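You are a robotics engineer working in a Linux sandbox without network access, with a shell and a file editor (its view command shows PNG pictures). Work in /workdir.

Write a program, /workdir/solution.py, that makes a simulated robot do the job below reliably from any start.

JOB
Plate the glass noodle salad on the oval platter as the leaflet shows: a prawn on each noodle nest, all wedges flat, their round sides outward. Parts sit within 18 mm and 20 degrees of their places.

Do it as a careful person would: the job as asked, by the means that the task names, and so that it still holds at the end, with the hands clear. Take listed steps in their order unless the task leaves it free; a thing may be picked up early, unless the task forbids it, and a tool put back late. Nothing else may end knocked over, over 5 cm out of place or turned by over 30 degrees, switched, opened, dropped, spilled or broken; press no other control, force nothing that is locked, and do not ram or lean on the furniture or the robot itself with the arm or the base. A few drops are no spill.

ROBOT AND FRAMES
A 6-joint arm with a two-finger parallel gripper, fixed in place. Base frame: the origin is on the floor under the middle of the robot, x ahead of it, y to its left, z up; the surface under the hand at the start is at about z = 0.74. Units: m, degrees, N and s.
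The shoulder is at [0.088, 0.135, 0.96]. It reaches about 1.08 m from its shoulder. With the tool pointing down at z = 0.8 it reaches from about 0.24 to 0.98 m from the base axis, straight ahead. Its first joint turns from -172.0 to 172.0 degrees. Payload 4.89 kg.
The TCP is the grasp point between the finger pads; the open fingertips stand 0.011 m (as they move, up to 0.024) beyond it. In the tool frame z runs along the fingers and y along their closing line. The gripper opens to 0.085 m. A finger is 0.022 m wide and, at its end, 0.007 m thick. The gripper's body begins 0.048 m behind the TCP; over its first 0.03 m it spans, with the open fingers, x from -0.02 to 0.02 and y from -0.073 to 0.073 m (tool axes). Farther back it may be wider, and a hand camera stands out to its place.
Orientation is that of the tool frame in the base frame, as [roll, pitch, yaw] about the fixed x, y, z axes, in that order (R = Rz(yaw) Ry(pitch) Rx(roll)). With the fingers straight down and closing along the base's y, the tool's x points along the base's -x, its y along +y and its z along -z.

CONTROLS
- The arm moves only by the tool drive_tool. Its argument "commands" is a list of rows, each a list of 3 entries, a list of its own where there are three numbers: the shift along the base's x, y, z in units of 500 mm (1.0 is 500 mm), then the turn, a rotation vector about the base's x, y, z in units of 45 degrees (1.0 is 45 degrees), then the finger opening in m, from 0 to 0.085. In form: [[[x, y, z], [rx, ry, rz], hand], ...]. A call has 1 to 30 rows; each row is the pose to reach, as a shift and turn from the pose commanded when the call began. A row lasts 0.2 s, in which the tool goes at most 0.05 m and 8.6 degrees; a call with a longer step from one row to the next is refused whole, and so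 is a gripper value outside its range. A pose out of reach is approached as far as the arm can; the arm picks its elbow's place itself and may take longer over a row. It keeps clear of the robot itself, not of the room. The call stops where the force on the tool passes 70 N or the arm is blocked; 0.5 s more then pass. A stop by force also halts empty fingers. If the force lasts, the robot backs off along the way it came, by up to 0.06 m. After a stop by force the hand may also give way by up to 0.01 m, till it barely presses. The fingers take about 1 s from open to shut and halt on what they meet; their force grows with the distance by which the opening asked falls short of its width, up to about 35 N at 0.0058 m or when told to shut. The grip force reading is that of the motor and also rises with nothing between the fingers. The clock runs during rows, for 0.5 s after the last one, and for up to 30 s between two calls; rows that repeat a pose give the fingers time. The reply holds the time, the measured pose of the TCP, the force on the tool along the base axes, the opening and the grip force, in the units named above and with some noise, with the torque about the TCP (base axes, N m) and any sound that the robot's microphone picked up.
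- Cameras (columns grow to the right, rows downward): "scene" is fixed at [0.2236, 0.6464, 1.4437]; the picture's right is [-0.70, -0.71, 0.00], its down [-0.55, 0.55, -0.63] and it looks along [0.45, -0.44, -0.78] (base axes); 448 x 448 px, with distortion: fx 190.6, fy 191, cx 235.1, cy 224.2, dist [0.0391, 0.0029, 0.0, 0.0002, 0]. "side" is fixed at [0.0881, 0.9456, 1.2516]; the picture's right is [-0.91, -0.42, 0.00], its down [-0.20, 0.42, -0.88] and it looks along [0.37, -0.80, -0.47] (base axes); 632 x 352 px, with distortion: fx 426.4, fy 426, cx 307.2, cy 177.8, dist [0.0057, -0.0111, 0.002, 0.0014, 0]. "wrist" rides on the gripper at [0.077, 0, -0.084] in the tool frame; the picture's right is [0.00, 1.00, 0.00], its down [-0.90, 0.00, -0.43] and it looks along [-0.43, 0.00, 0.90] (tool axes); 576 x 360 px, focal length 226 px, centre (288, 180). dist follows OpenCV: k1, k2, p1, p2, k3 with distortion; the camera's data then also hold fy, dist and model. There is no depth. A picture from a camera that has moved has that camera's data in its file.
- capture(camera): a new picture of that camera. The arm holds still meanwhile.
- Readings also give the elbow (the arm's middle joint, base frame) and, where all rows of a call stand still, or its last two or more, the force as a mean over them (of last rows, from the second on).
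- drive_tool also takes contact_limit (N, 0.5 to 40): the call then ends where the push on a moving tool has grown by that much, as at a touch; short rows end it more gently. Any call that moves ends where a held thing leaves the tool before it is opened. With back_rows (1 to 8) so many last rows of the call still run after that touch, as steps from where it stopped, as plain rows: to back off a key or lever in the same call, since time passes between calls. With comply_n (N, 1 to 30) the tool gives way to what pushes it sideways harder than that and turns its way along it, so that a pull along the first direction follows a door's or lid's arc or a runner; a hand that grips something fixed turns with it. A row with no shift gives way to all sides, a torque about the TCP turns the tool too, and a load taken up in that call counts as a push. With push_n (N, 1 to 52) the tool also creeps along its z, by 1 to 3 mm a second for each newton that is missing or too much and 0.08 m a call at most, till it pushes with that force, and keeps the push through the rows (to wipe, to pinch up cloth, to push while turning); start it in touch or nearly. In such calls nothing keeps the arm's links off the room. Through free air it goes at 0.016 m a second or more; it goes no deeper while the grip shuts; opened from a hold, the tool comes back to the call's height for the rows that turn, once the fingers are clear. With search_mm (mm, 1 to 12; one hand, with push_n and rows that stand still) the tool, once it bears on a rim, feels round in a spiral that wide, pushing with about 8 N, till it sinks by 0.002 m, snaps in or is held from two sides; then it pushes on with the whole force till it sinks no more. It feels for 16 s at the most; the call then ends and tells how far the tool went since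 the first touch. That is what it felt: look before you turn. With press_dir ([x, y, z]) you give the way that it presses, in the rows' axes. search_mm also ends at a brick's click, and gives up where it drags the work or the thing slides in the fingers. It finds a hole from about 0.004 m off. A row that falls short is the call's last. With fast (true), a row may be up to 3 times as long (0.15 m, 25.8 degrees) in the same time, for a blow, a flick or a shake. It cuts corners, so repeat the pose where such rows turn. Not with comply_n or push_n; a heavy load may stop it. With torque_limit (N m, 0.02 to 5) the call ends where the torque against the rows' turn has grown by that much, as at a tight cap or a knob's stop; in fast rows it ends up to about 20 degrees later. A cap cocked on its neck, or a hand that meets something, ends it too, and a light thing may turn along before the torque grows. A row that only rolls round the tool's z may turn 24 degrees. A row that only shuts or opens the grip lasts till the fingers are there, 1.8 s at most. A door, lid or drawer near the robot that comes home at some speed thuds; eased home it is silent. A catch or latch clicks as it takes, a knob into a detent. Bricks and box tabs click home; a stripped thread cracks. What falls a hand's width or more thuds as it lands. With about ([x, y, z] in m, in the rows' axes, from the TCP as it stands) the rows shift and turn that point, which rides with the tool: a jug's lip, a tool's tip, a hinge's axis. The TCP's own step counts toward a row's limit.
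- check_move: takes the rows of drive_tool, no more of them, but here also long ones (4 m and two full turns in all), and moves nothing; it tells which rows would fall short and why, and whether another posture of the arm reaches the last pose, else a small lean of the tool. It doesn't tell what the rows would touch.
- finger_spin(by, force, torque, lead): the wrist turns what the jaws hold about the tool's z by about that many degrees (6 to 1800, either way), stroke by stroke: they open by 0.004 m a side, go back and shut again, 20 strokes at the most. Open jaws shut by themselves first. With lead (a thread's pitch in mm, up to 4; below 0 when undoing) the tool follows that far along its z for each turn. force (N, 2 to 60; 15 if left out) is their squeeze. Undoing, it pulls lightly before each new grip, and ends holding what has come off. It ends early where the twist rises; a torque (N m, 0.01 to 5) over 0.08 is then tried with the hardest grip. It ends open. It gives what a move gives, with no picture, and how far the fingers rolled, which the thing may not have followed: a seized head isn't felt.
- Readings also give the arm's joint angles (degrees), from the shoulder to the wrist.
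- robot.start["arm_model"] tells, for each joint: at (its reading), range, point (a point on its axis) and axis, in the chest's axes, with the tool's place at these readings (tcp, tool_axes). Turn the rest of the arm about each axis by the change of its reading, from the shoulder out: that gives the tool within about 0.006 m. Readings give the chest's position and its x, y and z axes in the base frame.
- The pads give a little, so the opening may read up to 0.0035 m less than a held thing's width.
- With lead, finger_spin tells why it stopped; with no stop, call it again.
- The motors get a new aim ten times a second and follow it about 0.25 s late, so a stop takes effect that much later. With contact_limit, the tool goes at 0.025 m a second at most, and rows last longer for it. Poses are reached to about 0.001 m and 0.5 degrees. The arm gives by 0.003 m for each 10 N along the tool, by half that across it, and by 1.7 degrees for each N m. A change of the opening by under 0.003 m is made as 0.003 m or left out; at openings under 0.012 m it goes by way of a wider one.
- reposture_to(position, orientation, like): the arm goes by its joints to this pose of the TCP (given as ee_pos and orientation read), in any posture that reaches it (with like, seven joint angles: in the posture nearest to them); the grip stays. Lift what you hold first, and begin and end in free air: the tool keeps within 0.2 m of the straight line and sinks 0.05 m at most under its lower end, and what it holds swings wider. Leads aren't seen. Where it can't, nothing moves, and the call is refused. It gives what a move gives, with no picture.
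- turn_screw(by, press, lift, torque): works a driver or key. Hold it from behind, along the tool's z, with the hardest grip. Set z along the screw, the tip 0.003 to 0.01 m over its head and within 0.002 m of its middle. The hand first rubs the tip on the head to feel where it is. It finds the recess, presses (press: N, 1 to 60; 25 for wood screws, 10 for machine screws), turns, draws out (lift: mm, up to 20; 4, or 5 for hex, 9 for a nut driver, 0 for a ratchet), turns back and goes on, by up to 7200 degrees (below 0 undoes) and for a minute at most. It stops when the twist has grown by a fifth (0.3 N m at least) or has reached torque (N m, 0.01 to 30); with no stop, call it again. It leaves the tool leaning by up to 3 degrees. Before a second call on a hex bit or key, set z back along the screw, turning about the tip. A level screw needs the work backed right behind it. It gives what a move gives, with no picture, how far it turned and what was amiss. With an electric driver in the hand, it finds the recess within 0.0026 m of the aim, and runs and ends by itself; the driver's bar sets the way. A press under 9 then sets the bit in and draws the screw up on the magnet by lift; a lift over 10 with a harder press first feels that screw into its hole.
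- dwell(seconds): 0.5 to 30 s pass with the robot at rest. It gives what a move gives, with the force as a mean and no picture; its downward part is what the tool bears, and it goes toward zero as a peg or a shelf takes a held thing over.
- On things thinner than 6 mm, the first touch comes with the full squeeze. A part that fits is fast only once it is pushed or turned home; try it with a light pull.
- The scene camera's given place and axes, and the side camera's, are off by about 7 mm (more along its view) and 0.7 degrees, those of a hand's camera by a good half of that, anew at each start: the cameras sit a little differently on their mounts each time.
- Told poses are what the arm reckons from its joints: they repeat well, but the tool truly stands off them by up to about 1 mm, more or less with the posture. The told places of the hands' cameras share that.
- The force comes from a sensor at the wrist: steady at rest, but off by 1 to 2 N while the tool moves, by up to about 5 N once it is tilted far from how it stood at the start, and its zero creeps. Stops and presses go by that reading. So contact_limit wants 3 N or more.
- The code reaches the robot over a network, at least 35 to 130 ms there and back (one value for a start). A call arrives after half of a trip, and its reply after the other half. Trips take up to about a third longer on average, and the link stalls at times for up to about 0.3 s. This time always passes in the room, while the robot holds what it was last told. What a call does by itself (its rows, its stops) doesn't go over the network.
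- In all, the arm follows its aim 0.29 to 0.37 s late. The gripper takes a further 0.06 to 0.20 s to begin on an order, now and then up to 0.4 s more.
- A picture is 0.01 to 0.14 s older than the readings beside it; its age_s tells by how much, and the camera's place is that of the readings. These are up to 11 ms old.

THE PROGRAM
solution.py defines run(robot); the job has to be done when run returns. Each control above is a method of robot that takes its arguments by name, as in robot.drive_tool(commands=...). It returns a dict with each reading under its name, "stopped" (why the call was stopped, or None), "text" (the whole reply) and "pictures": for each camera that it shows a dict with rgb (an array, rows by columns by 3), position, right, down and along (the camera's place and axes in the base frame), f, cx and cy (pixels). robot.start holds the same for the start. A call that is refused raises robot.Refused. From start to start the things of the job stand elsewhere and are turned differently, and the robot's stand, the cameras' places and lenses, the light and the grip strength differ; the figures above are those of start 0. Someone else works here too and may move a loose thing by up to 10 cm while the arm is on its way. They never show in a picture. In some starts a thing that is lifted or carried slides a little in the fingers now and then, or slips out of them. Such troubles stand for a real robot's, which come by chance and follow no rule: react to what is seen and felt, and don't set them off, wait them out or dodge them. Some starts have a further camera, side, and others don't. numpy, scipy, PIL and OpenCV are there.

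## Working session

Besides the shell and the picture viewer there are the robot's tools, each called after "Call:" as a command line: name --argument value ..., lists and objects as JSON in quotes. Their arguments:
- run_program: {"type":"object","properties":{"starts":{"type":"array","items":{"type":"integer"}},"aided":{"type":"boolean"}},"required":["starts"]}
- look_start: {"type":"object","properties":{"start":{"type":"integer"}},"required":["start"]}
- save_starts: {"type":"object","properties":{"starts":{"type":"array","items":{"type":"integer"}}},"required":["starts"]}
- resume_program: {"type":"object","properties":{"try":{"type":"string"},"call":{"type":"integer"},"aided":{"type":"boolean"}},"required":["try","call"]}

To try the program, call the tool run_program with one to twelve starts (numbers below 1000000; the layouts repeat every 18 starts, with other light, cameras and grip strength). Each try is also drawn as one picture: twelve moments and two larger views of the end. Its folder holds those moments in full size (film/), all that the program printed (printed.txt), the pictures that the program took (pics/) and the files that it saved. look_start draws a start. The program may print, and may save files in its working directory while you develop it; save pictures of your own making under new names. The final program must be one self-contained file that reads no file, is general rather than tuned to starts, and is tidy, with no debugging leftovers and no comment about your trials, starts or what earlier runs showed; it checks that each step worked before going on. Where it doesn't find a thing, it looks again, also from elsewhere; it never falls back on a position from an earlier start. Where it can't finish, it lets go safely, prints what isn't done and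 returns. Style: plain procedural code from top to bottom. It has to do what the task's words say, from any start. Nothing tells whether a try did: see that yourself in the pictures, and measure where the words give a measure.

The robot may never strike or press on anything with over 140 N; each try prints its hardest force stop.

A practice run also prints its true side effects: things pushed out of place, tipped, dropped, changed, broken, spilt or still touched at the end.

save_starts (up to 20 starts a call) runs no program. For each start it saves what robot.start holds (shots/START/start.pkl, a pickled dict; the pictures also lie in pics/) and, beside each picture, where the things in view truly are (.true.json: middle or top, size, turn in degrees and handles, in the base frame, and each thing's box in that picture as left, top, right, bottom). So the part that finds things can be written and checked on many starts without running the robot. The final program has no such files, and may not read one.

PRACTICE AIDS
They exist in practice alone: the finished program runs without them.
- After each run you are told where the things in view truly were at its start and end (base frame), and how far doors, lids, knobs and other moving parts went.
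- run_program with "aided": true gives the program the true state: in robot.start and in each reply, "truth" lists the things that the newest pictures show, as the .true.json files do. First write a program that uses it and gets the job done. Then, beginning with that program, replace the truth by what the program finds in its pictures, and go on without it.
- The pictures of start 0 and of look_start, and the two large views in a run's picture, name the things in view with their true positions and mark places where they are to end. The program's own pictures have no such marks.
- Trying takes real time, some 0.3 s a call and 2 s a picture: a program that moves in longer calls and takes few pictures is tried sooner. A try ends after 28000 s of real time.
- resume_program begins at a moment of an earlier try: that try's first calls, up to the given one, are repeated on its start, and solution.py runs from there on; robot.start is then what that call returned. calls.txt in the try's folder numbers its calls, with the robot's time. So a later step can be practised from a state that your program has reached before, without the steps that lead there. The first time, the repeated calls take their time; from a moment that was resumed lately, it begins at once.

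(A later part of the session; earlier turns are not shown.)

```bash
cd /workdir && cat src/d_room.py src/e_parts.py
```

```text
# ---------------------------------------------------------------- the platter and the room

def best_match(evidence, wanted, unwanted, places, yaws):
    """The place and yaw at which there is most evidence at the wanted points and least at the unwanted ones."""
    best = make_pose(places[0], np.eye(3), score=-np.inf)
    for R in turn(UP, yaws):
        plus, minus = (evidence(places[:, None] + points @ R.T).mean(1) for points in (wanted, unwanted))
        which = np.argmax(plus - minus)
        if plus[which] - minus[which] > best.score:
            best = make_pose(places[which], R, score=float(plus[which] - minus[which]))
    return best


def spot_platter(views, middle, span, step):
    """The platter's rough pose, by its green leaf in a rim that is not green; None if no view shows it."""
    greens = []
    for view in views:
        colour = log_colour(view.picture["rgb"])
        greens.append(within(colour[..., 1], -9, -0.16, 0.1) * within(colour[..., 2], 0.3, 9, 0.15))

    def green(points):
        return np.max([sample(mask, project(view, points)) for view, mask in zip(views, greens)], axis=0)

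    steps = np.arange(-span, span, step)
    found = best_match(green, np.r_[oval(0.92, 32), oval(0.6, 12)], oval(1.12, 32),
                       middle + at_height(grid(steps, steps), 0.0), np.arange(0, 180, step * 600))
    return found if found.score > 0.3 else None


def leaf_edge(view, platter, reach):
    """Where a view shows the leaf's edge: points of the platter, and the pixels and normals found for them."""
    edge = oval(1.0)
    pixels = project(view, posed(platter, edge))
    step = unit(np.roll(pixels, -1, 0) - np.roll(pixels, 1, 0))
    normals = step[:, ::-1] * [-1, 1]
    offsets = np.arange(-reach - 2, reach + 2.1, 0.5)
    strips = sample(view.picture["rgb"].astype(np.float32), pixels[:, None] + offsets[:, None] * normals[:, None])
    rise = strips[:, 4:, 2] - strips[:, :-4, 2]
    rows, peak = np.arange(len(edge)), np.clip(rise.argmax(1), 2, rise.shape[1] - 3)
    around = np.maximum(rise[rows[:, None], peak[:, None] + np.arange(-2, 3)] - rise[rows, peak][:, None] / 2, 0)
    shift = offsets[peak + 2] + 0.5 * around @ np.arange(-2, 3) / (around.sum(1) + 1e-6)
    inner, outer = strips[:, 0], strips[:, -1]
    good = ((rise[rows, peak] > 0.3 * outer[:, 2]) & (outer[:, 2] > 1.5 * inner[:, 2]) & (strips.min((1, 2)) > 2)
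            & (inner[:, 1] > 1.15 * inner[:, 0]) & (inner[:, 1] > 1.3 * inner[:, 2]))
    return edge[good], (pixels + shift[:, None] * normals)[good], normals[good]


def fit_leaf(pictures, platter, mount, fit_mount):
    """Fit the platter's pose, and with fit_mount also the hand camera's mount, to the leaf's edge.

    Gives the pose, the mount and the number of edge points that agree with them.
    """
    def unpack(x):
        pose = make_pose(platter.p + [x[0], x[1], 0.0], turn(UP, x[2]) @ platter.R)
        return pose, mount + x[3:] if fit_mount else mount

    def misfit(x, edges):
        pose, offset = unpack(x)
        gaps = [((project(make_view(picture, offset), posed(pose, edge)) - pixels) * normals).sum(1)
                for picture, (edge, pixels, normals) in zip(pictures, edges)]
        return np.concatenate(gaps + [x[:3] * [1, 1, 0.01]] + 10 * [offset / np.repeat([0.03, 0.05], 3)])

    x = np.zeros(9 if fit_mount else 3)
    for reach in (12, 6, 3):
        pose, offset = unpack(x)
        edges = [leaf_edge(make_view(picture, offset), pose, reach) for picture in pictures]
        fit = least_squares(misfit, x, args=(edges,), loss="cauchy", f_scale=reach / 6, x_scale="jac")
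        x = fit.x
    return *unpack(x), int((np.abs(fit.fun[:-63]) < 1.5).sum())


def rim_white(views, platter):
    """The colour of the platter's white rim, by which the other colours are judged."""
    points = posed(platter, oval(1.09) + 0.005 * UP)
    rgb = np.concatenate([sample(view.picture["rgb"], project(view, points)) for view in views])
    rgb = rgb[rgb.min(1) > 60]
    unclipped = rgb[rgb.max(1) < 250]
    return np.median(log_colour(unclipped if len(unclipped) > 30 else rgb), axis=0)


def woodiness(colour):
    hue, strength = hue_of(colour)
    return within(hue, 45, 80, 8) * within(strength, 0.26, 0.7, 0.08) * within(colour[..., 0], -1.4, 9, 0.2)


def map_table(world):
    """The table's frame (x away from the robot, from the platter) and its near, far, right and left ends."""
    steps = np.arange(-0.9, 0.9, 0.004)
    middle = at_height(world.platter.p, world.platter.p[2] - LEAF_HEIGHT)
    points = sheet(make_pose(middle, np.eye(3)), steps, steps)
    colour, distance = mosaic(world.views, points, colour_at)
    wood = morph((woodiness(colour) > 0.5) & (distance < 0.85), cv2.MORPH_OPEN, 7) > 0
    labels, _ = ndimage.label(ndimage.binary_dilation(wood, iterations=10))
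    wood &= labels == np.argmax(np.bincount(labels[wood]))
    border = (wood & ~ndimage.binary_erosion(wood) & ndimage.binary_erosion(distance < 0.85, iterations=3))

    def straightness(yaw):
        spots = (points[border] - middle) @ turn(UP, yaw)
        return sum((np.histogram(spots[:, axis], np.arange(-1.3, 1.3, 0.006))[0] ** 2).sum() for axis in (0, 1))

    world.table = make_pose(middle, turn(UP, max(heading(middle) + np.arange(-45, 45, 0.5), key=straightness)))
    spots = local(world.table, points[wood])
    world.near, world.far = np.percentile(spots[:, 0], [0.2, 99.8])
    world.right, world.left = np.percentile(spots[:, 1], [0.1, 99.9])


def map_leaflet(world):
    """The pose of the leaflet's foot (x to its back), found as a long pale edge on the wood behind the platter."""
    def wood(points):
        return mosaic(world.views, points, lambda view, pixels: woodiness(colour_at(view, pixels)))[0][..., 0]

    xs, ys = np.arange(-0.1, 0.7, 0.004), np.arange(-0.7, 0.7, 0.004)
    points = sheet(world.table, xs, ys)
    raster = np.where(oval_size(local(world.platter, points)) < RIM + 0.05, 1, wood(points)).astype(np.float32)

    def paper(spots):
        return 1 - sample(raster, (local(world.table, spots)[..., 1::-1] - [ys[0], xs[0]]) / 0.004)

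    half, height = LEAFLET[0] / 2, LEAFLET[1]
    inside = at_height(grid([0.005, 0.015, 0.04], np.linspace(-half + 0.01, half - 0.01, 15)), 0.0)
    outside = at_height(np.r_[grid([-0.005, -0.015], np.linspace(-half, half, 15)),
                              grid([0.0, 0.01, 0.02], [-half - 0.025, -half - 0.01, half + 0.01, half + 0.025])], 0.0)
    places = posed(world.table, at_height(grid(np.arange(0.1, 0.45, 0.005), np.arange(-0.3, 0.3, 0.008)), 0.0))
    foot = best_match(paper, inside, outside, places, heading(world.table.R[:, 0]) + np.arange(-30, 31, 2.0))
    slope = height * turn([0, 1, 0], LEAFLET_LEAN) @ UP
    corners = np.array([[0, half, 0] + slope / 2, [0, half, 0], [0, -half, 0], [0, -half, 0] + slope / 2])
    model = np.concatenate([curve(np.linspace(a, b, 20)) for a, b in zip(corners, corners[1:])])
    views = [view for view in world.views if sample(view.free, project(view, posed(foot, inside))).mean() > 0.5]
    spread = [0.005, 0.005, 0, 0, 0, 1.5]
    world.leaflet = refine(views or world.views, model, foot, spread) if foot.score > 0.4 else None


def fit_board(world, points):
    """A board's pose and half sizes, from points that lie on it."""
    middle, size, yaw = cv2.minAreaRect(np.float32(points[:, :2] * 1000))
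    pose = make_pose(at_height(np.array(middle) / 1000, points[0, 2]), turn(UP, yaw))
    half = np.array(size) / 2000
    views = sorted(world.views, key=lambda view: np.linalg.norm(view.at - pose.p))[:6]
    shares = np.linspace(-0.9, 0.9, 25)

    def side_scores(axis, sign, reaches, R):
        points = np.zeros((len(shares), 3))
        points[:, 1 - axis] = shares * half[1 - axis]
        places = pose.p + np.outer(sign * reaches, R[:, axis])
        return outline_score(views, curve(points), places, np.tile(R, (len(places), 1, 1)))

    steps = np.arange(-0.010, 0.0101, 0.0005)
    options = []
    for R in turn(UP, np.arange(-3, 3.1, 0.3)) @ pose.R:
        scores = np.array([[side_scores(axis, sign, half[axis] + steps, R) for sign in (-1, 1)] for axis in (0, 1)])
        options.append((scores.max(-1).sum(), R, half[:, None] + steps[scores.argmax(-1)]))
    _, R, reaches = max(options, key=lambda fit: fit[0])
    return make_pose(pose.p + R[:, :2] @ (reaches[:, 1] - reaches[:, 0]) / 2, R, half=reaches.mean(1))


def map_boards_and_cloth(world):
    """The boards are large grey patches on the table, the cloth is a patch of blue checks."""
    xs, ys = np.arange(world.near, world.far, 0.002), np.arange(world.right + 0.02, world.left, 0.002)
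    points = sheet(world.table, xs, ys) + BOARD_HEIGHT * UP
    colour, distance = mosaic(world.views, points, colour_at)
    off_platter = oval_size(local(world.platter, points)) > RIM + 0.05
    blue = morph((colour[..., 2] < -0.22) & off_platter, cv2.MORPH_OPEN, 3)
    cloth = morph(morph(blue, cv2.MORPH_CLOSE, 25), cv2.MORPH_OPEN, 11)
    world.cloth = make_pose(points[0, 0], world.table.R, mask=morph(cloth, cv2.MORPH_DILATE, 9))
    grey = (colour[..., 1:].sum(-1) < 0.2) & (colour[..., 0] > -1.4) & (distance < 0.85) & off_platter
    grey &= (world.cloth.mask == 0) & (leaflet_height(world, points, 0.03) == 0)
    labels, count = ndimage.label(morph(ndimage.binary_fill_holes(grey), cv2.MORPH_OPEN, 17))
    world.boards = []
    for label in range(1, count + 1):
        patch = points[labels == label]
        if len(patch) * 0.002 ** 2 > 0.025 and local(world.table, patch.mean(0))[0] < 0.2:
            world.boards.append(fit_board(world, patch))


def leaflet_height(world, points, margin):
    """How high the leaflet and its stand rise over the table under the points."""
    if world.leaflet is None:
        return np.zeros(points.shape[:-1])
    spots = local(world.leaflet, points)
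    lean = np.radians(LEAFLET_LEAN)
    depth = LEAFLET[1] * np.sin(lean)
    under = (np.abs(spots[..., 1]) < LEAFLET[0] / 2 + margin) & (spots[..., 0] < 2 * depth + margin)
    return under * np.clip((spots[..., 0] + margin) / np.tan(lean), 0, LEAFLET[1] * np.cos(lean) + margin)


def support(world, points, margin=0.0):
    """The height of the table, a board or the platter under the points."""
    height = np.zeros(points.shape[:-1])
    for board in world.boards:
        height[(np.abs(local(board, points)[..., :2]) < board.half + margin).all(-1)] = BOARD_HEIGHT
    size = oval_size(local(world.platter, points))
    dish = np.interp(size, [1.03, RIM - 0.05], [LEAF_HEIGHT, RIM_HEIGHT])
    return world.table.p[2] + np.where(size < RIM + 0.01 + margin / LEAF[1], dish, height)


def furniture(world, points, margin):
    """The height of what is to be given a wide berth: the leaflet, the cloth and whatever lies past the table."""
    spots = local(world.table, points)
    outside = (spots[..., 0] > world.far) | (spots[..., 1] < world.right + margin) | (spots[..., 1] > world.left)
    height = np.maximum(leaflet_height(world, points, margin), 2.0 * outside)
    if world.cloth is not None:
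        cells = local(world.cloth, points)[..., 1::-1] / 0.002
        height = np.maximum(height, 0.04 * (sample(world.cloth.mask, cells) > 0.5))
    return np.where(height > 0, world.table.p[2] + height, 0.0)


def in_sight(world, view, point, radius=0.024):
    """Whether a view shows all of a thing at that point."""
    rays = np.linspace(point + 0.02 * UP, view.at, 25)
    return (sample(view.free, project(view, point + ring(radius, 0.0, 8))).min() > 0.99
            and (leaflet_height(world, rays, 0.01) < rays[:, 2] - world.table.p[2]).all())


# ---------------------------------------------------------------- finding the parts

LOW = 0.7  # a sighting less sure than this is passed over, and one surer than SURE is not doubted
SURE = 1.25
ON_NEST_BONUS = 0.3  # a prawn stands out less against the noodles
TUMBLED_BONUS = 0.1  # and a tumbled part is only looked for where one is missed
# The outline score from which a part counts as seen.
CLEAR_FIT = {"nest": 0.17, "prawn": 0.42, "onion": 0.42, "tomato": 0.42, "lime": 0.42, "bowl": 0.35}
CLEAR_FIT_TUMBLED_NEST = 0.24
# The usual ways in which a part lies, as tilts about its x, each with its handicap; and its tilts after a fall.
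USUAL_TILTS = {"nest": {0: 0.0, 180: 0.1}, "bowl": {0: 0.0}, "prawn": {0: 0.0, 180: 0.12}}
USUAL_TILTS.update(dict.fromkeys(WEDGES, {0: 0.0, 90: 0.05, -90: 0.15}))
TUMBLED_TILTS = {"nest": range(0, 181, 20), "bowl": (), "prawn": range(0, 181, 30)}
TUMBLED_TILTS.update(dict.fromkeys(WEDGES, (0, 27, 54, 81)))


def make_part(kind, pose, sure):
    """A part at a pose, with its stance: the turn that takes its own frame to one with z up as it lies."""
    R = pose.R @ turn([0, 1, 0], 180) if kind in WEDGES and pose.R[2, 2] < 0 else pose.R
    stance = np.eye(3) if R[2, 2] > 0 else turn([1, 0, 0], 180)
    if abs(R[2, 2]) < LEVEL:
        rise = 90 * round(heading(R[2]) / 90) if kind in WEDGES else heading(R[2])
        stance = turn([1, 0, 0], 90) @ turn(UP, 90 - rise)
    return make_pose(pose.p, R, kind=kind, stance=stance, sure=sure)


def colour_match(kind, colour):
    """How well colours suit a kind of part, from 0 to 1."""
    hue, strength = hue_of(colour)
    if kind == "tomato":
        return within(hue, 15, np.maximum(39, 25 + 13 * strength), 5) * within(strength, 0.6, 9, 0.3)
    if kind == "prawn":
        return within(hue, 10, 43, 6) * within(strength, 0.2, 0.7, 0.12)
    if kind == "lime":
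        return within(hue, 88, 106, 12 + 18 * (hue > 100)) * within(strength, 0.42, 9, 0.15)
    if kind == "bowl":
        return within(hue, 42, 62, 7) * within(strength, 0.7, 9, 0.25)
    if kind == "nest":
        return within(hue, 62, 82, 7) * within(strength, 0.17, 0.5, 0.1)
    return within(colour[..., 1], -0.05, 0.07, 0.06) * within(colour[..., 2], -0.03, 0.22, 0.1)


def likeness(kind, view, pixels):
    """A cheap cue for a kind of part: its colour, and for the pale ones their brightness or their strands."""
    colour = colour_at(view, pixels)
    match = colour_match(kind, colour)
    if kind == "onion":
        return np.clip(1.6 * (colour[..., 0] - colour[..., 2] + 1.5), 0, None)
    if kind == "nest":
        return 2.5 * match * np.linalg.norm(sample(view.broad, pixels), axis=-1)
    return match


def candidates(world, views, kind, points):
    """Points of a raster of 2 mm at which a kind of part may lie."""
    cue, distance = mosaic(views, points, lambda view, pixels: likeness(kind, view, pixels), 2)
    cue = morph(cue, cv2.MORPH_TOPHAT, 33 if kind in ROUND else 19)
    cue = cv2.GaussianBlur(cue, (0, 0), 3 if kind in WEDGES else 5)
    peaks = (cue == cv2.dilate(cue, np.ones((11, 11)))) & (cue > 0.14) & (distance < 0.7)
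    peaks &= (furniture(world, points, -0.01) == 0) & (local(world.table, points)[..., 0] > world.near - 0.01)
    return points[peaks][np.argsort(-cue[peaks])]


def rough_poses(views, kind, xy, heights, stance):
    """For each height, the best of all turns and of the places round xy, for a part in the given stance."""
    R = turn(UP, np.arange(0, 1 if kind in ROUND and tilt_of(stance) < 1 else 360, 10.0)) @ stance
    steps = 0.0015 * (np.arange(-16, 17) if kind == "nest" and stance[2, 2] < LEVEL else np.arange(-8, 9))
    places = grid(heights, xy[0] + steps, xy[1] + steps)[:, [1, 2, 0]]
    middle = places.mean(0)
    total = 0.0
    for view in views:
        pixels, normals = outline_in(view, outline_of(kind, stance)[::2], np.tile(middle, (len(R), 1)), R)
        shifts = (project(view, places) - project(view, middle)).astype(np.float32)
        found = sample(view.broad, pixels.astype(np.float32)[:, None] + shifts[None, :, None])
        total = total + np.einsum("ypmc,ymc->yp", found, normals.astype(np.float32)) / len(views)
    poses = []
    for scores, spots in zip(np.split(total, len(heights), axis=1), np.split(places, len(heights))):
        which, where = np.unravel_index(np.argmax(scores), scores.shape)
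        poses.append(make_pose(spots[where], R[which], score=float(scores.max())))
    return poses


def settled(world, kind, pose, margin):
    """A level pose lowered onto what is under it, aslant if that is a board's edge; margin widens the boards."""
    sole = SOLE[kind] @ pose.R.T
    plane = np.c_[np.ones(len(sole)), sole[:, :2]]
    height, *slope = linprog([1, 0, 0], -plane, -support(world, pose.p + sole, margin), bounds=(None, None)).x
    normal = unit(UP - at_height(slope, 0.0))
    tilt = turn(np.cross(UP, normal), np.degrees(np.arccos(normal[2])))
    return make_pose(at_height(pose.p, height + SIZE[kind][2] / 2 / normal[2]), tilt @ pose.R)


def ways_to_rest(world, kind, rough):
    """The different poses in which a part may come to rest from its rough poses, each with a handicap."""
    ways = []
    for margin in (0.0, -0.003, 0.003, -0.008, 0.008):
        for pose in rough:
            way = settled(world, kind, pose, margin)
            if all(abs(way.p[2] - old.p[2]) > 0.001 or apart(way.p, old.p) > 0.004 or angle_between(way.R, old.R) > 25
                   for old, _ in ways):
                ways.append((way, 4 * abs(margin)))
    return ways


def fit_resting(world, views, kind, xy, levels, stance):
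    """The best pose of a part near xy that rests on one of the levels or across two of them, or None."""
    uneven = len(levels) > 1 and tilt_of(stance) < 45
    heights = np.array(levels + [np.mean(levels)] * uneven) - (BODY[kind] @ stance[2]).min()
    rough = sorted(rough_poses(views, kind, xy, heights, stance), key=lambda pose: -pose.score)
    if rough[0].score * colour_fit(views, kind, rough[0]) < 0.85 * clear_fit(kind, stance):
        return None
    spin, stereo = 0 if kind in ROUND else 4, len(views) > 1
    poses = []
    for start, handicap in ways_to_rest(world, kind, rough) if uneven else [(pose, 0.0) for pose in rough]:
        lean = 1.5 * (tilt_of(start.R @ stance.T) > 2 and kind != "nest")
        fit = refine(views, outline_of(kind, stance), start, [0.001, 0.001, 0.0003 * stereo, lean, lean, spin], 7)
        fit.score *= 1 - 2 * handicap - 50 * abs(fit.p[2] - start.p[2])
        fit.p[2] = start.p[2]
        poses.append(fit)
    return max(poses, key=lambda pose: pose.score)


def strandedness(view, points):
    """High for the top of a nest, with its pale strands, and low for its smooth, deep yellow underside."""
    pixels = project(view, points)
    strength = hue_of(np.median(colour_at(view, pixels), axis=0))[1]
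    return np.median(np.linalg.norm(sample(view.broad, pixels), axis=-1)) + 2 * (0.42 - strength)


def colour_fit(views, kind, pose):
    """How well the colours inside a part at that pose suit its kind, from 0.25 to 1."""
    standing = is_standing(pose)
    inner = posed(pose, INNER[kind] * [1, 1, 0 if standing else np.sign(pose.R[2, 2])])
    matches = []
    for view in views:
        colour = np.median(colour_at(view, project(view, inner)), axis=0)
        match = colour_match("nest" if kind == "onion" and standing else kind, colour)
        if kind == "onion" and not standing:
            around = colour_at(view, project(view, posed(pose, BODY[kind] * [1.2, 1.4, 1])))
            match *= within(colour[0] - colour[2] - np.percentile(around[:, 0] - around[:, 2], 60), 0.12, 9, 0.12)
        matches.append(match)
    face = 1.0
    if kind == "nest" and not standing:
        strands = np.mean([strandedness(view, inner) for view in views])
        face = within(strands, 0.22, 9, 0.1) if is_upright(pose) else within(strands, -9, 0.18, 0.1)
    return min(1.0, 0.25 + 0.5 * face * (max(matches) + np.mean(matches)))


def clear_fit(kind, R):
    return CLEAR_FIT_TUMBLED_NEST if kind == "nest" and R[2, 2] < LEVEL else CLEAR_FIT[kind]


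def shape_fit(views, kind, pose):
    """How clearly the views show the outline of a part at that pose; from 1 up it is taken to be there.

    Edges that all run one way, as those of a board or a finger, count for nothing.
    """
    model = outline_of(kind, pose.R)
    shapes = []
    for view in views:
        pixels, normals = (values[0] for values in outline_in(view, model, pose.p[None], pose.R[None]))
        votes = (sample(view.sharp, pixels) * normals).sum(-1)
        crosswise = (votes.sum() - np.linalg.norm(votes @ unit(normals))) / (1 - np.linalg.norm(normals.sum(0)))
        shapes.append(min(votes.sum(), 1.15 * crosswise))
    return np.mean(shapes) / clear_fit(kind, pose.R)


def levels_round(world, point):
    """The heights of the surfaces that a part at about this point may rest on."""
    heights = support(world, np.r_[point[None], point + ring(0.015, 0.0, 12), point + ring(0.032, 0.0, 24)])
    levels = world.table.p[2] + np.array([0.0, LEAF_HEIGHT, BOARD_HEIGHT])
    return [float(level) for level in levels if (np.abs(heights - level) < 1e-7).any()] or [float(heights[0])]


def identify(world, views, kind, point, levels):
    """The part of that kind near the point, if it lies in one of the usual ways, or None."""
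    near = [view for view in views if in_sight(world, view, point)]
    distances = np.array([np.linalg.norm(view.at - point) for view in near])
    near = [near[k] for k in np.argsort(distances)[:3] if distances[k] < 1.6 * distances.min()]
    best = None
    for tilt, handicap in USUAL_TILTS[kind].items() if near else ():
        pose = fit_resting(world, near, kind, point, levels, turn([1, 0, 0], tilt))
        if pose is not None:
            part = make_part(kind, pose, shape_fit(near, kind, pose) * colour_fit(near, kind, pose) - handicap)
            part.sure += ON_NEST_BONUS * any(rides_on(part, nest) for nest in world.parts)
            best = part if best is None or part.sure > best.sure else best
        if best is not None and best.sure > SURE and kind != "prawn":
            break
    return best if best is not None and best.sure > LOW else None


def can_rest(world, kind, pose, others):
    """Whether a part could stay at that pose: not sunk into its support, its middle between the points that bear it."""
    body = posed(pose, BODY[kind])
    borne = body[body[:, 2] < np.maximum(support(world, body, 0.003), parts_height(others, body, 0.003)) + 0.004]
    return (len(borne) > 0 and ((borne - pose.p) @ COMPASS.T).max(0).min() > -0.003
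            and (body[:, 2] - support(world, body, -0.004)).min() > -0.004)


def identify_tumbled(world, views, kind, point, others):
    """The part of that kind near the point, in any pose in which its support and the others may hold it, or None."""
    around = np.r_[point[None], point + ring(0.015, 0.0, 12)]
    floors = support(world, around)
    levels = np.arange(floors.min(), max(floors.max(), parts_height(others, around, 0.005).max()) + 0.003, 0.005)
    rough = []
    for tilt in TUMBLED_TILTS[kind]:
        for hinge in range(0, 1 if kind in ROUND or tilt % 180 == 0 else 360, 30):
            stance = turn([1, 0, 0], tilt) @ turn(UP, hinge)
            rough += rough_poses(views, kind, point, levels - (BODY[kind] @ stance[2]).min(), stance)
    rough.sort(key=lambda pose: -pose.score * colour_fit(views, kind, pose))
    parts = []
    for start in rough[:8]:
        pose = refine(views, outline_of(kind, start.R), start, [0.001, 0.001, 0.002, 7, 7, 7], 14)
        sure = shape_fit(views, kind, pose) * colour_fit(views, kind, pose) + TUMBLED_BONUS
        if sure > LOW and can_rest(world, kind, pose, others):
            parts.append(make_part(kind, pose, sure))
    return max(parts, key=lambda part: part.sure, default=None)


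def spots_for(world, views, kind, middle, radius, level):
    """The places within a radius of a point at which a kind of part may rest on that level."""
    steps = np.arange(-radius - 0.03, radius + 0.03, 0.002)
    points = sheet(make_pose(at_height(middle, level + SIZE[kind][2] - 0.003), np.eye(3)), steps, steps)
    return [spot for spot in candidates(world, views, kind, points) if apart(spot, middle) < radius + 0.01]


def surest(sightings):
    """Of sightings that exclude one another, the surest."""
    parts = []
    for part in sorted(filter(None, sightings), key=lambda part: -part.sure):
        if not any(clashes(part, other) for other in parts):
            parts.append(part)
    return parts


def find_parts(world, views, middle, radius, expected=()):
    """The parts that the views show within a radius of a point; expected ones are looked for where they last were."""
    nest_top = world.platter.p[2] + SIZE["nest"][2]
    found = []
    for kind, on_nest in [(kind, False) for kind in SIZE] + [("prawn", True)]:
        spots = spots_for(world, views, kind, middle, radius, nest_top if on_nest else world.table.p[2] + 0.005)
        spots += [part.p for part in expected if part.kind == kind and (part.p[2] > nest_top) == on_nest
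                  and all(apart(part.p, spot) > 0.008 for spot in spots)]
        for spot in spots:
            size = oval_size(local(world.platter, spot))
            if size < 1 or size > RIM and not on_nest:
                found.append(identify(world, views, kind, spot, [nest_top] if on_nest else levels_round(world, spot)))
    return surest(found)


def clashes(a, b):
    """Whether two parts would fill the same space, so that only one of them can be there."""
    _, width, height = np.add(SIZE[a.kind], SIZE[b.kind]) / 2
    return apart(a.p, b.p) < 0.75 * width and abs(a.p[2] - b.p[2]) < height - 0.005 + 0.01 * (a.kind == b.kind)


def rides_on(part, nest):
    return nest.kind == "nest" and apart(part.p, nest.p) < 0.02 and part.p[2] > nest.p[2] + 0.012


def is_covered(part, others):
    return any(apart(other.p, part.p) < 0.022 and other.p[2] > part.p[2] + 0.01 for other in others)


def is_upright(part):
    return part.R[2, 2] >= LEVEL


def is_standing(part):
    return abs(part.R[2, 2]) < LEVEL
```

```bash
cd /workdir && cat src/f_arm.py src/g_survey.py
```

```text
# ---------------------------------------------------------------- the arm and the hand

OPEN = 0.085
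CRUISE = 0.066  # fingers and what they hold travel this far over the table, above the plated parts
HIGH = 0.33  # and this far above the leaflet
COMPASS = ring(1.0, 0.0, 24)[:-1]
BALL = np.r_[COMPASS[::3], unit(COMPASS[::3] - UP), -UP[None]]


def tip_of(gap):
    """How far the fingertips stand beyond the TCP."""
    return np.interp(gap, [0.0, 0.025, 0.04, 0.055, 0.07, 0.085], [0.0241, 0.0237, 0.0227, 0.0201, 0.016, 0.0109])


def hand_points(gap):
    """Points on the fingers, the gripper's body and its camera, in the tool frame."""
    def jaws(xs, profile):
        return [[x, side * (gap / 2 + out), tip_of(gap) - back]
                for x in xs for out, back in profile for side in (-1, 1)]

    tips = jaws(np.linspace(-0.011, 0.011, 7), [(0, 0), (0.0035, 0), (0.0075, 0), (0.011, 0.002), (0.014, 0.004)])
    knuckles = jaws([-0.019, 0, 0.019], [(0.018, 0.039), (0.033, 0.045), (0.043, 0.07), (0.053, 0.095)])
    return np.r_[tips, knuckles, ring(0.02, -0.048, 4), ring(0.04, -0.085, 8), ring(0.045, -0.14, 8),
                 grid([-0.06, 0.07, 0.105], [-0.018, 0, 0.018], [-0.12, -0.096, -0.072])]


def wrist_of(world, pose):
    """The wrist's place from the shoulder, and the first joint's angle."""
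    wrist = pose.p - 0.242 * pose.R[:, 2] - world.shoulder
    return wrist, heading(wrist) - np.degrees(np.arcsin(0.134 / max(np.hypot(*wrist[:2]), 0.134)))


def arm_points(world, pose):
    """Points on the wrist and the forearm, or None where the arm does not reach the pose."""
    wrist, swing = wrist_of(world, pose)
    side, along = turn(UP, swing)[:, 1], pose.R[:, 2]
    bend = wrist + 0.1 * unit(np.cross(side, along))
    forearm_end = bend - 0.134 * side
    span = np.linalg.norm(forearm_end)
    roll = np.degrees(np.arctan2(side @ pose.R[:, 0], side @ pose.R[:, 1]))
    if not (0.157 < span < 0.808 and abs(roll) < 166 and np.hypot(*wrist[:2]) > 0.14):
        return None
    lift = np.degrees(np.arccos((0.425 ** 2 + span ** 2 - 0.392 ** 2) / (2 * 0.425 * span)))
    elbow = turn(side, -lift) @ unit(forearm_end) * 0.425
    middles = np.r_[[wrist + 0.06 * along, wrist, bend, bend - 0.067 * side], np.linspace(forearm_end, elbow, 6)]
    return (world.shoulder + middles[:, None] + 0.06 * BALL).reshape(-1, 3)


def parts_height(parts, points, margin):
    height = np.zeros(len(points))
    for part in parts:
        near = np.flatnonzero(np.abs(points[:, :2] - part.p[:2]).max(1) < 0.035 + margin)
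        if len(near):
            body = posed(part, BODY[part.kind])
            over = near[(points[near] @ COMPASS.T < (body @ COMPASS.T).max(0) + margin).all(1)]
            height[over] = np.maximum(height[over], body[:, 2].max())
    return height


def headroom(world, pose, points, parts, margin=0.0015):
    """How far points on the tool stay above everything; negative where they don't, or the pose is out of reach."""
    arm = arm_points(world, pose)
    if arm is None or (arm[:, 2] < np.maximum(furniture(world, arm, 0.02), world.table.p[2] + 0.04)).any():
        return -1.0
    points = posed(pose, points)
    floors = [support(world, points, margin), furniture(world, points, 0.012), parts_height(parts, points, margin)]
    return float((points[:, 2] - np.max(floors, axis=0)).min())


def tool_pose(world):
    R = Rotation.from_euler("xyz", world.state["orientation"], degrees=True).as_matrix()
    return make_pose(world.state["ee_pos"], R)


def yaw_and_lean(world, pose):
    """The tool's turn about the vertical, counted so that the last joint stays in its range, and its lean."""
    _, _, z, w = Rotation.from_matrix(pose.R @ DOWN).as_quat()
    swing = wrist_of(world, pose)[1]
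    yaw = swing + wrap(np.degrees(2 * np.arctan2(z, w)) - swing)
    return yaw, Rotation.from_matrix(turn(UP, -yaw) @ pose.R @ DOWN).as_rotvec()


def line(world, start, goal, step=0.04, twist=7.0):
    """Poses from start to goal, at most that many metres and degrees apart."""
    (yaw0, lean0), (yaw1, lean1) = yaw_and_lean(world, start), yaw_and_lean(world, goal)
    angle = abs(yaw1 - yaw0) + np.degrees(np.linalg.norm(lean1 - lean0))
    count = int(max(np.linalg.norm(goal.p - start.p) / step, angle / twist)) + 1
    poses = []
    for share in np.arange(1, count + 1) / count:
        lean = Rotation.from_rotvec(lean0 + share * (lean1 - lean0)).as_matrix()
        R = turn(UP, yaw0 + share * (yaw1 - yaw0)) @ lean @ DOWN
        poses.append(make_pose(start.p + share * (goal.p - start.p), R))
    return poses


def through(world, corners, step=0.04, twist=7.0):
    return [pose for a, b in zip(corners, corners[1:]) for pose in line(world, a, b, step, twist)]


def route(world, start, goal, points, parts):
    """The corners of the shortest free way between two poses in the air, or None."""
    low, high = max(start.p[2], goal.p[2]), world.table.p[2] + HIGH
    ways = [[]]
    for z in (low, max(low, high)):
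        raised = [make_pose(at_height(pose.p, z), pose.R) for pose in (start, goal)]
        spots = at_height(posed(world.table, grid([-0.1, 0.0, 0.1], np.arange(-0.45, 0.5, 0.15), [0])), z)
        ways += [raised] + [[make_pose(spot, R)] for spot in spots for R in (start.R, goal.R)]
        ways += [[make_pose(spot, start.R), make_pose(spot, goal.R)] for spot in spots]
        ways += [[raised[0], make_pose(spot, start.R), make_pose(spot, goal.R), raised[1]] for spot in spots[7:14]]
    ways = [[start] + way + [goal] for way in ways]
    ways.sort(key=lambda way: sum(np.linalg.norm(b.p - a.p) + 0.001 for a, b in zip(way, way[1:])))
    need = min(0.006, max(headroom(world, start, points, parts, 0.005), 0.0))
    for way in ways:
        if all(headroom(world, pose, points, parts, 0.005) >= need for pose in through(world, way, 0.025, 10)):
            return way
    return None


def rows_to(world, poses):
    here = tool_pose(world)
    return [[((pose.p - here.p) / 0.5).tolist(),
             (Rotation.from_matrix(pose.R @ here.R.T).as_rotvec(degrees=True) / 45).tolist(), float(world.gap)]
            for pose in poses]


def drive(world, poses, **options):
    """Go through poses, one to a row; tells whether the last was reached."""
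    for first in range(0, len(poses), 24):
        some = poses[first:first + 24]
        world.state = world.robot.drive_tool(commands=rows_to(world, some), **options)
        here, aim = tool_pose(world), some[-1]
        if world.state["stopped"] or np.linalg.norm(here.p - aim.p) > 0.006 or angle_between(here.R, aim.R) > 3:
            trace("short", world.state["stopped"], world.state["ee_pos"], world.state["force"], world.state["finger_gap"], world.state["grip_force"], world.state["time"], (some[-1].p - here.p), world.state["joint angles"], [l for l in world.state["text"].split("\n") if "sound" in l or "hear" in l])
            return False
    return True


def move(world, goal, step=0.04, **options):
    return drive(world, line(world, tool_pose(world), goal, step), **options)


def travel(world, goal, load=np.zeros((0, 3)), step=0.04, twist=7.0):
    """Go to a pose in the air by a free way; load holds points on what is carried, in the tool frame."""
    way = route(world, tool_pose(world), goal, np.r_[hand_points(world.gap), load], world.parts)
    return way is not None and drive(world, through(world, way, step, twist))


def set_fingers(world, *gaps):
    world.gap = gaps[-1]
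    world.state = world.robot.drive_tool(commands=[[[0, 0, 0], [0, 0, 0], float(gap)] for gap in gaps])


def feel_to(world, goal):
    """Go to a pose slowly, ending at the first light touch; gives how far short of it the tool stopped."""
    way = goal.p - tool_pose(world).p
    near = shifted(goal, -unit(way) * min(0.016, np.linalg.norm(way)))
    drive(world, line(world, tool_pose(world), near, 0.005) + line(world, near, goal, 0.002), contact_limit=4)
    return float((goal.p - tool_pose(world).p) @ unit(way))


def snap(world):
    return world.robot.capture(camera="wrist")["pictures"]["wrist"]


def look(world):
    return develop(make_view(snap(world), world.mount), world.white)


# ---------------------------------------------------------------- looking round

DIRECT = 0.03  # a look is trusted in full this far round its aim


def camera_over(point, z, yaw):
    """The upright tool pose at height z whose camera is over the point."""
    R = turn(UP, yaw) @ DOWN
    return make_pose(at_height(point - 0.077 * R[:, 0], z), R)


def find_platter(world):
    """Bring the hand over the platter and give its rough pose, or None."""
    start = world.robot.start
    level = at_height([0.3, 0.15], 0.74 + LEAF_HEIGHT)
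    z = level[2] + HIGH
    guess = spot_platter([make_view(picture) for picture in start["pictures"].values()], level, 0.8, 0.02)
    here = tool_pose(world)
    move(world, make_pose(at_height(here.p, z), here.R))
    hunches = [] if guess is None else [guess.p]
    for spot in hunches + [turn(UP, azimuth) @ [0.55, 0, level[2]] for azimuth in (25, 50, 0)]:
        move(world, camera_over(spot - 0.05 * unit(at_height(spot, 0.0)), z, heading(spot)))
        views = [make_view(snap(world))]
        rough = spot_platter(views, spot, 0.4, 0.02)
        if rough is not None:
            return spot_platter(views, rough.p, 0.04, 0.005)
    return None


def calibrate(world, platter):
    """Measure the platter, the hand camera's mount and the rim's white by pictures and a touch on the leaf."""
    pictures = []
    for height, yaws in ((HIGH, (0, 80, 140)), (0.15, (140, 50, -40, -140)), (HIGH, (-140, -80))):
        for yaw in heading(platter.p) - 12 + np.array(yaws):
            move(world, camera_over(platter.p - 0.04 * turn(UP, yaw)[:, 0], platter.p[2] + height, yaw))
            pictures.append(snap(world))
    platter, mount, _ = fit_leaf(pictures, platter, np.zeros(6), True)
    set_fingers(world, 0.0)
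    on_leaf = make_pose(platter.p + tip_of(0.0) * UP, turn(UP, heading(platter.p)) @ DOWN)
    move(world, shifted(on_leaf, 0.1 * UP))
    move(world, shifted(on_leaf, 0.025 * UP))
    drive(world, line(world, tool_pose(world), shifted(on_leaf, -0.02 * UP), 0.002), contact_limit=4)
    trace("touch", world.state["ee_pos"], world.state["force"], world.state["stopped"])
    if world.state["stopped"]:
        platter.p[2] = world.state["ee_pos"][2] - tip_of(0.0)
    move(world, shifted(on_leaf, 0.15 * UP))
    set_fingers(world, OPEN)
    world.platter, world.mount, agreeing = fit_leaf(pictures, platter, mount, True)
    views = [make_view(picture, world.mount) for picture in pictures]
    world.white = rim_white(views, world.platter)
    world.views = [develop(view, world.white) for view in views]
    trace("calibrated", world.platter.p, heading(world.platter.R[:, 0]), world.mount * 1e3, agreeing)
    return agreeing > 200


def sweep(world):
    """Pictures of the whole table from above."""
    views = []
    for row, x in enumerate((world.near + 0.07, 0.0, 0.16)):
        for y in (0.35, 0.0, -0.35)[::(-1) ** row]:
            spot = posed(world.table, [x, y, 0.0])
            yaws = heading(world.table.R[:, 0]) + np.array([0, 15, -15])
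            poses = [camera_over(spot * [pull, pull, 1], spot[2] + HIGH, yaw)
                     for pull in (1, 0.92, 0.84) for yaw in yaws]
            pose = next((pose for pose in poses if headroom(world, pose, hand_points(OPEN), []) > 0.01), None)
            if pose is not None and travel(world, pose):
                views.append(look(world))
    return views


def is_missing(world, kind):
    return sum(part.kind == kind for part in world.parts) < sum(step[0] == kind for step in RECIPE)


def take_stock(world, views):
    """Replace what is known of the parts that lie about by the surest that the views show; gives the rest."""
    found = find_parts(world, views, world.table.p, 0.7)
    world.parts = [part for part in world.parts if on_platter(world, part) or not is_upright(part)]
    others = []
    for part in found:
        if not any(clashes(part, other) for other in world.parts):
            (world.parts if is_missing(world, part.kind) else others).append(part)
    trace_parts("stock", world.parts)
    return others


def survey(world):
    """Find the platter, map the table and find the parts; tells whether that worked."""
    for _ in range(3):
        platter = find_platter(world)
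        if platter is not None and calibrate(world, platter):
            break
    else:
        return False
    map_table(world)
    map_leaflet(world)
    world.views += sweep(world)
    map_table(world)
    map_leaflet(world)
    map_boards_and_cloth(world)
    if world.platter.R[:, 1] @ world.table.R[:, 0] < 0:
        world.platter.R = turn(UP, 180) @ world.platter.R
    take_stock(world, world.views)
    return True


def on_platter(world, part):
    return oval_size(local(world.platter, part.p)) < 1.05


def viewpoints(world, point, standoff, liked):
    """Pairs of tool poses from which the point is seen straight down and from the side, the handiest first."""
    options = []
    for yaw, pitch, extra in grid(np.arange(0, 360, 20), [0, 15, -15, 30, -30], [0.0, 0.05, 0.16]):
        R = turn(UP, heading(-liked[:, 0]) + yaw) @ turn([0, 1, 0], pitch) @ DOWN
        options.append((abs(wrap(yaw)) / 60 + abs(pitch) / 10 + 60 * extra, R, standoff + extra))
    for _, R, distance in sorted(options, key=lambda option: option[0]):
        offsets = [0.04 + 0.3 * distance, 0, distance + 0.01], [0, 0, distance]
        pair = [aloft(world, make_pose(point - R @ offset, R), hand_points(OPEN)) for offset in offsets]
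        if all(headroom(world, pose, hand_points(OPEN), world.parts, 0.005) > 0.008 for pose in pair):
            yield pair


def aloft(world, pose, points):
    """The pose, raised as far as the points on the tool need to be at travelling height."""
    return shifted(pose, max(world.table.p[2] + CRUISE - posed(pose, points)[:, 2].min(), 0.0) * UP)


def find_tumbled(world, views, point, radius, found, sought):
    """Tumbled parts: those known at the point that are not found for sure, and a missing one of the sought kind."""
    clear = [part for part in found if part.sure > SURE]
    doubts = [(part.kind, part.p) for part in world.parts
              if apart(part.p, point) < DIRECT and not is_covered(part, clear)
              and not any(other.kind == part.kind and apart(other.p, part.p) < DIRECT for other in clear)]
    if sought and all(any(clashes(part, old) for old in world.parts) for part in clear if part.kind == sought):
        for level in world.table.p[2] + np.array([0.005, 0.02, 0.04]):
            for spot in spots_for(world, views, sought, point, radius, level):
                explained = any(apart(spot, part.p) < 0.012 and spot[2] < part.p[2] + 0.03 for part in clear)
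                if not explained and all(kind != sought or apart(spot, other) > 0.008 for kind, other in doubts):
                    doubts.append((sought, spot))
    tumbled = []
    for kind, spot in doubts:
        if all(in_sight(world, view, spot) for view in views):
            others = [part for part in clear + world.parts if part.kind != kind or apart(part.p, spot) > 0.02]
            tumbled.append(identify_tumbled(world, views, kind, spot, others))
    return [part for part in surest(tumbled)
            if all(other.sure < min(SURE, part.sure - 0.3) for other in found if clashes(part, other))]


def update_parts(world, views, point, radius, sought):
    """Bring what is known of the parts round a point up to date; gives the doubtful sightings of the sought kind.

    A part has to show in the newest view, and only one that should lie right at the point is struck off if it doesn't.
    """
    def in_view(part, rule):
        return apart(part.p, point) < radius and rule(in_sight(world, view, part.p) for view in views)

    def is_gone(part):
        glimpsed = part.sure > 1 and any(other.kind == part.kind and apart(other.p, part.p) < 0.004 for other in found)
        return apart(part.p, point) < DIRECT and in_view(part, all) and not (glimpsed or is_covered(part, found))

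    found = find_parts(world, views, point, radius, [part for part in world.parts if in_view(part, all)])
    found = surest(found + find_tumbled(world, views, point, radius, found, sought))
    found = [part for part in found if not in_view(part, all) or shape_fit(views[-1:], part.kind, part) > 0.5]
    trace_look(world, point, views, found)
    world.parts = [part for part in world.parts if not is_gone(part)]
    for part in found:
        rivals = [other for other in world.parts if clashes(part, other)]
        trusted = part.sure > SURE or apart(part.p, point) < DIRECT
        better = trusted and in_view(part, all) and not is_covered(part, found)
        if part.sure > 1 and in_view(part, any) and (better or not rivals):
            world.parts = [other for other in world.parts if not clashes(part, other)] + [part]
    return [part for part in found if part.kind == sought and not any(clashes(part, other) for other in world.parts)]


def inspect(world, point, standoff=0.065, liked=None, sought=None):
    """Look at a point from two places and update the parts round it; gives doubtful ones of the sought kind."""
    if world.gap != OPEN:
        set_fingers(world, OPEN)
    pairs = viewpoints(world, point, standoff, tool_pose(world).R if liked is None else liked)
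    for pair, _ in zip(pairs, range(6)):
        views = [look(world) for pose in pair if travel(world, pose)]
        if len(views) == 2:
            return update_parts(world, views, point, 0.02 + 0.8 * standoff, sought)
    return []


def hunt(world, kind, points, standoff, liked=None):
    """Look at one point after another, and closely at doubtful sightings, while a part of that kind is missing."""
    for point in points:
        for hint in inspect(world, point, standoff, liked, kind)[:2] if is_missing(world, kind) else ():
            if is_missing(world, kind):
                inspect(world, hint.p, sought=kind)


def follow_platter(world):
    """Check in a new picture where the platter is; tells whether it has moved, and with it what lies on it."""
    old, picture = world.platter, snap(world)
    new, _, agreeing = fit_leaf([picture], old, world.mount, False)
    trace("platter", (new.p - old.p) * 1e3, angle_between(new.R, old.R), agreeing)
    rough = spot_platter([make_view(picture, world.mount)], old.p, 0.13, 0.007) if agreeing < 25 else None
    if rough is not None:
        rough.R = rough.R if rough.R[:, 0] @ old.R[:, 0] > 0 else turn(UP, 180) @ rough.R
        new, _, agreeing = fit_leaf([picture], rough, world.mount, False)
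    if agreeing < 25 or (apart(new.p, old.p) < 0.004 and angle_between(new.R, old.R) < 2.5):
        return False
    for part in [part for part in world.parts if on_platter(world, part)]:
        vars(part).update(vars(carried_along(part, old, new)))
    world.platter = new
    return True
```

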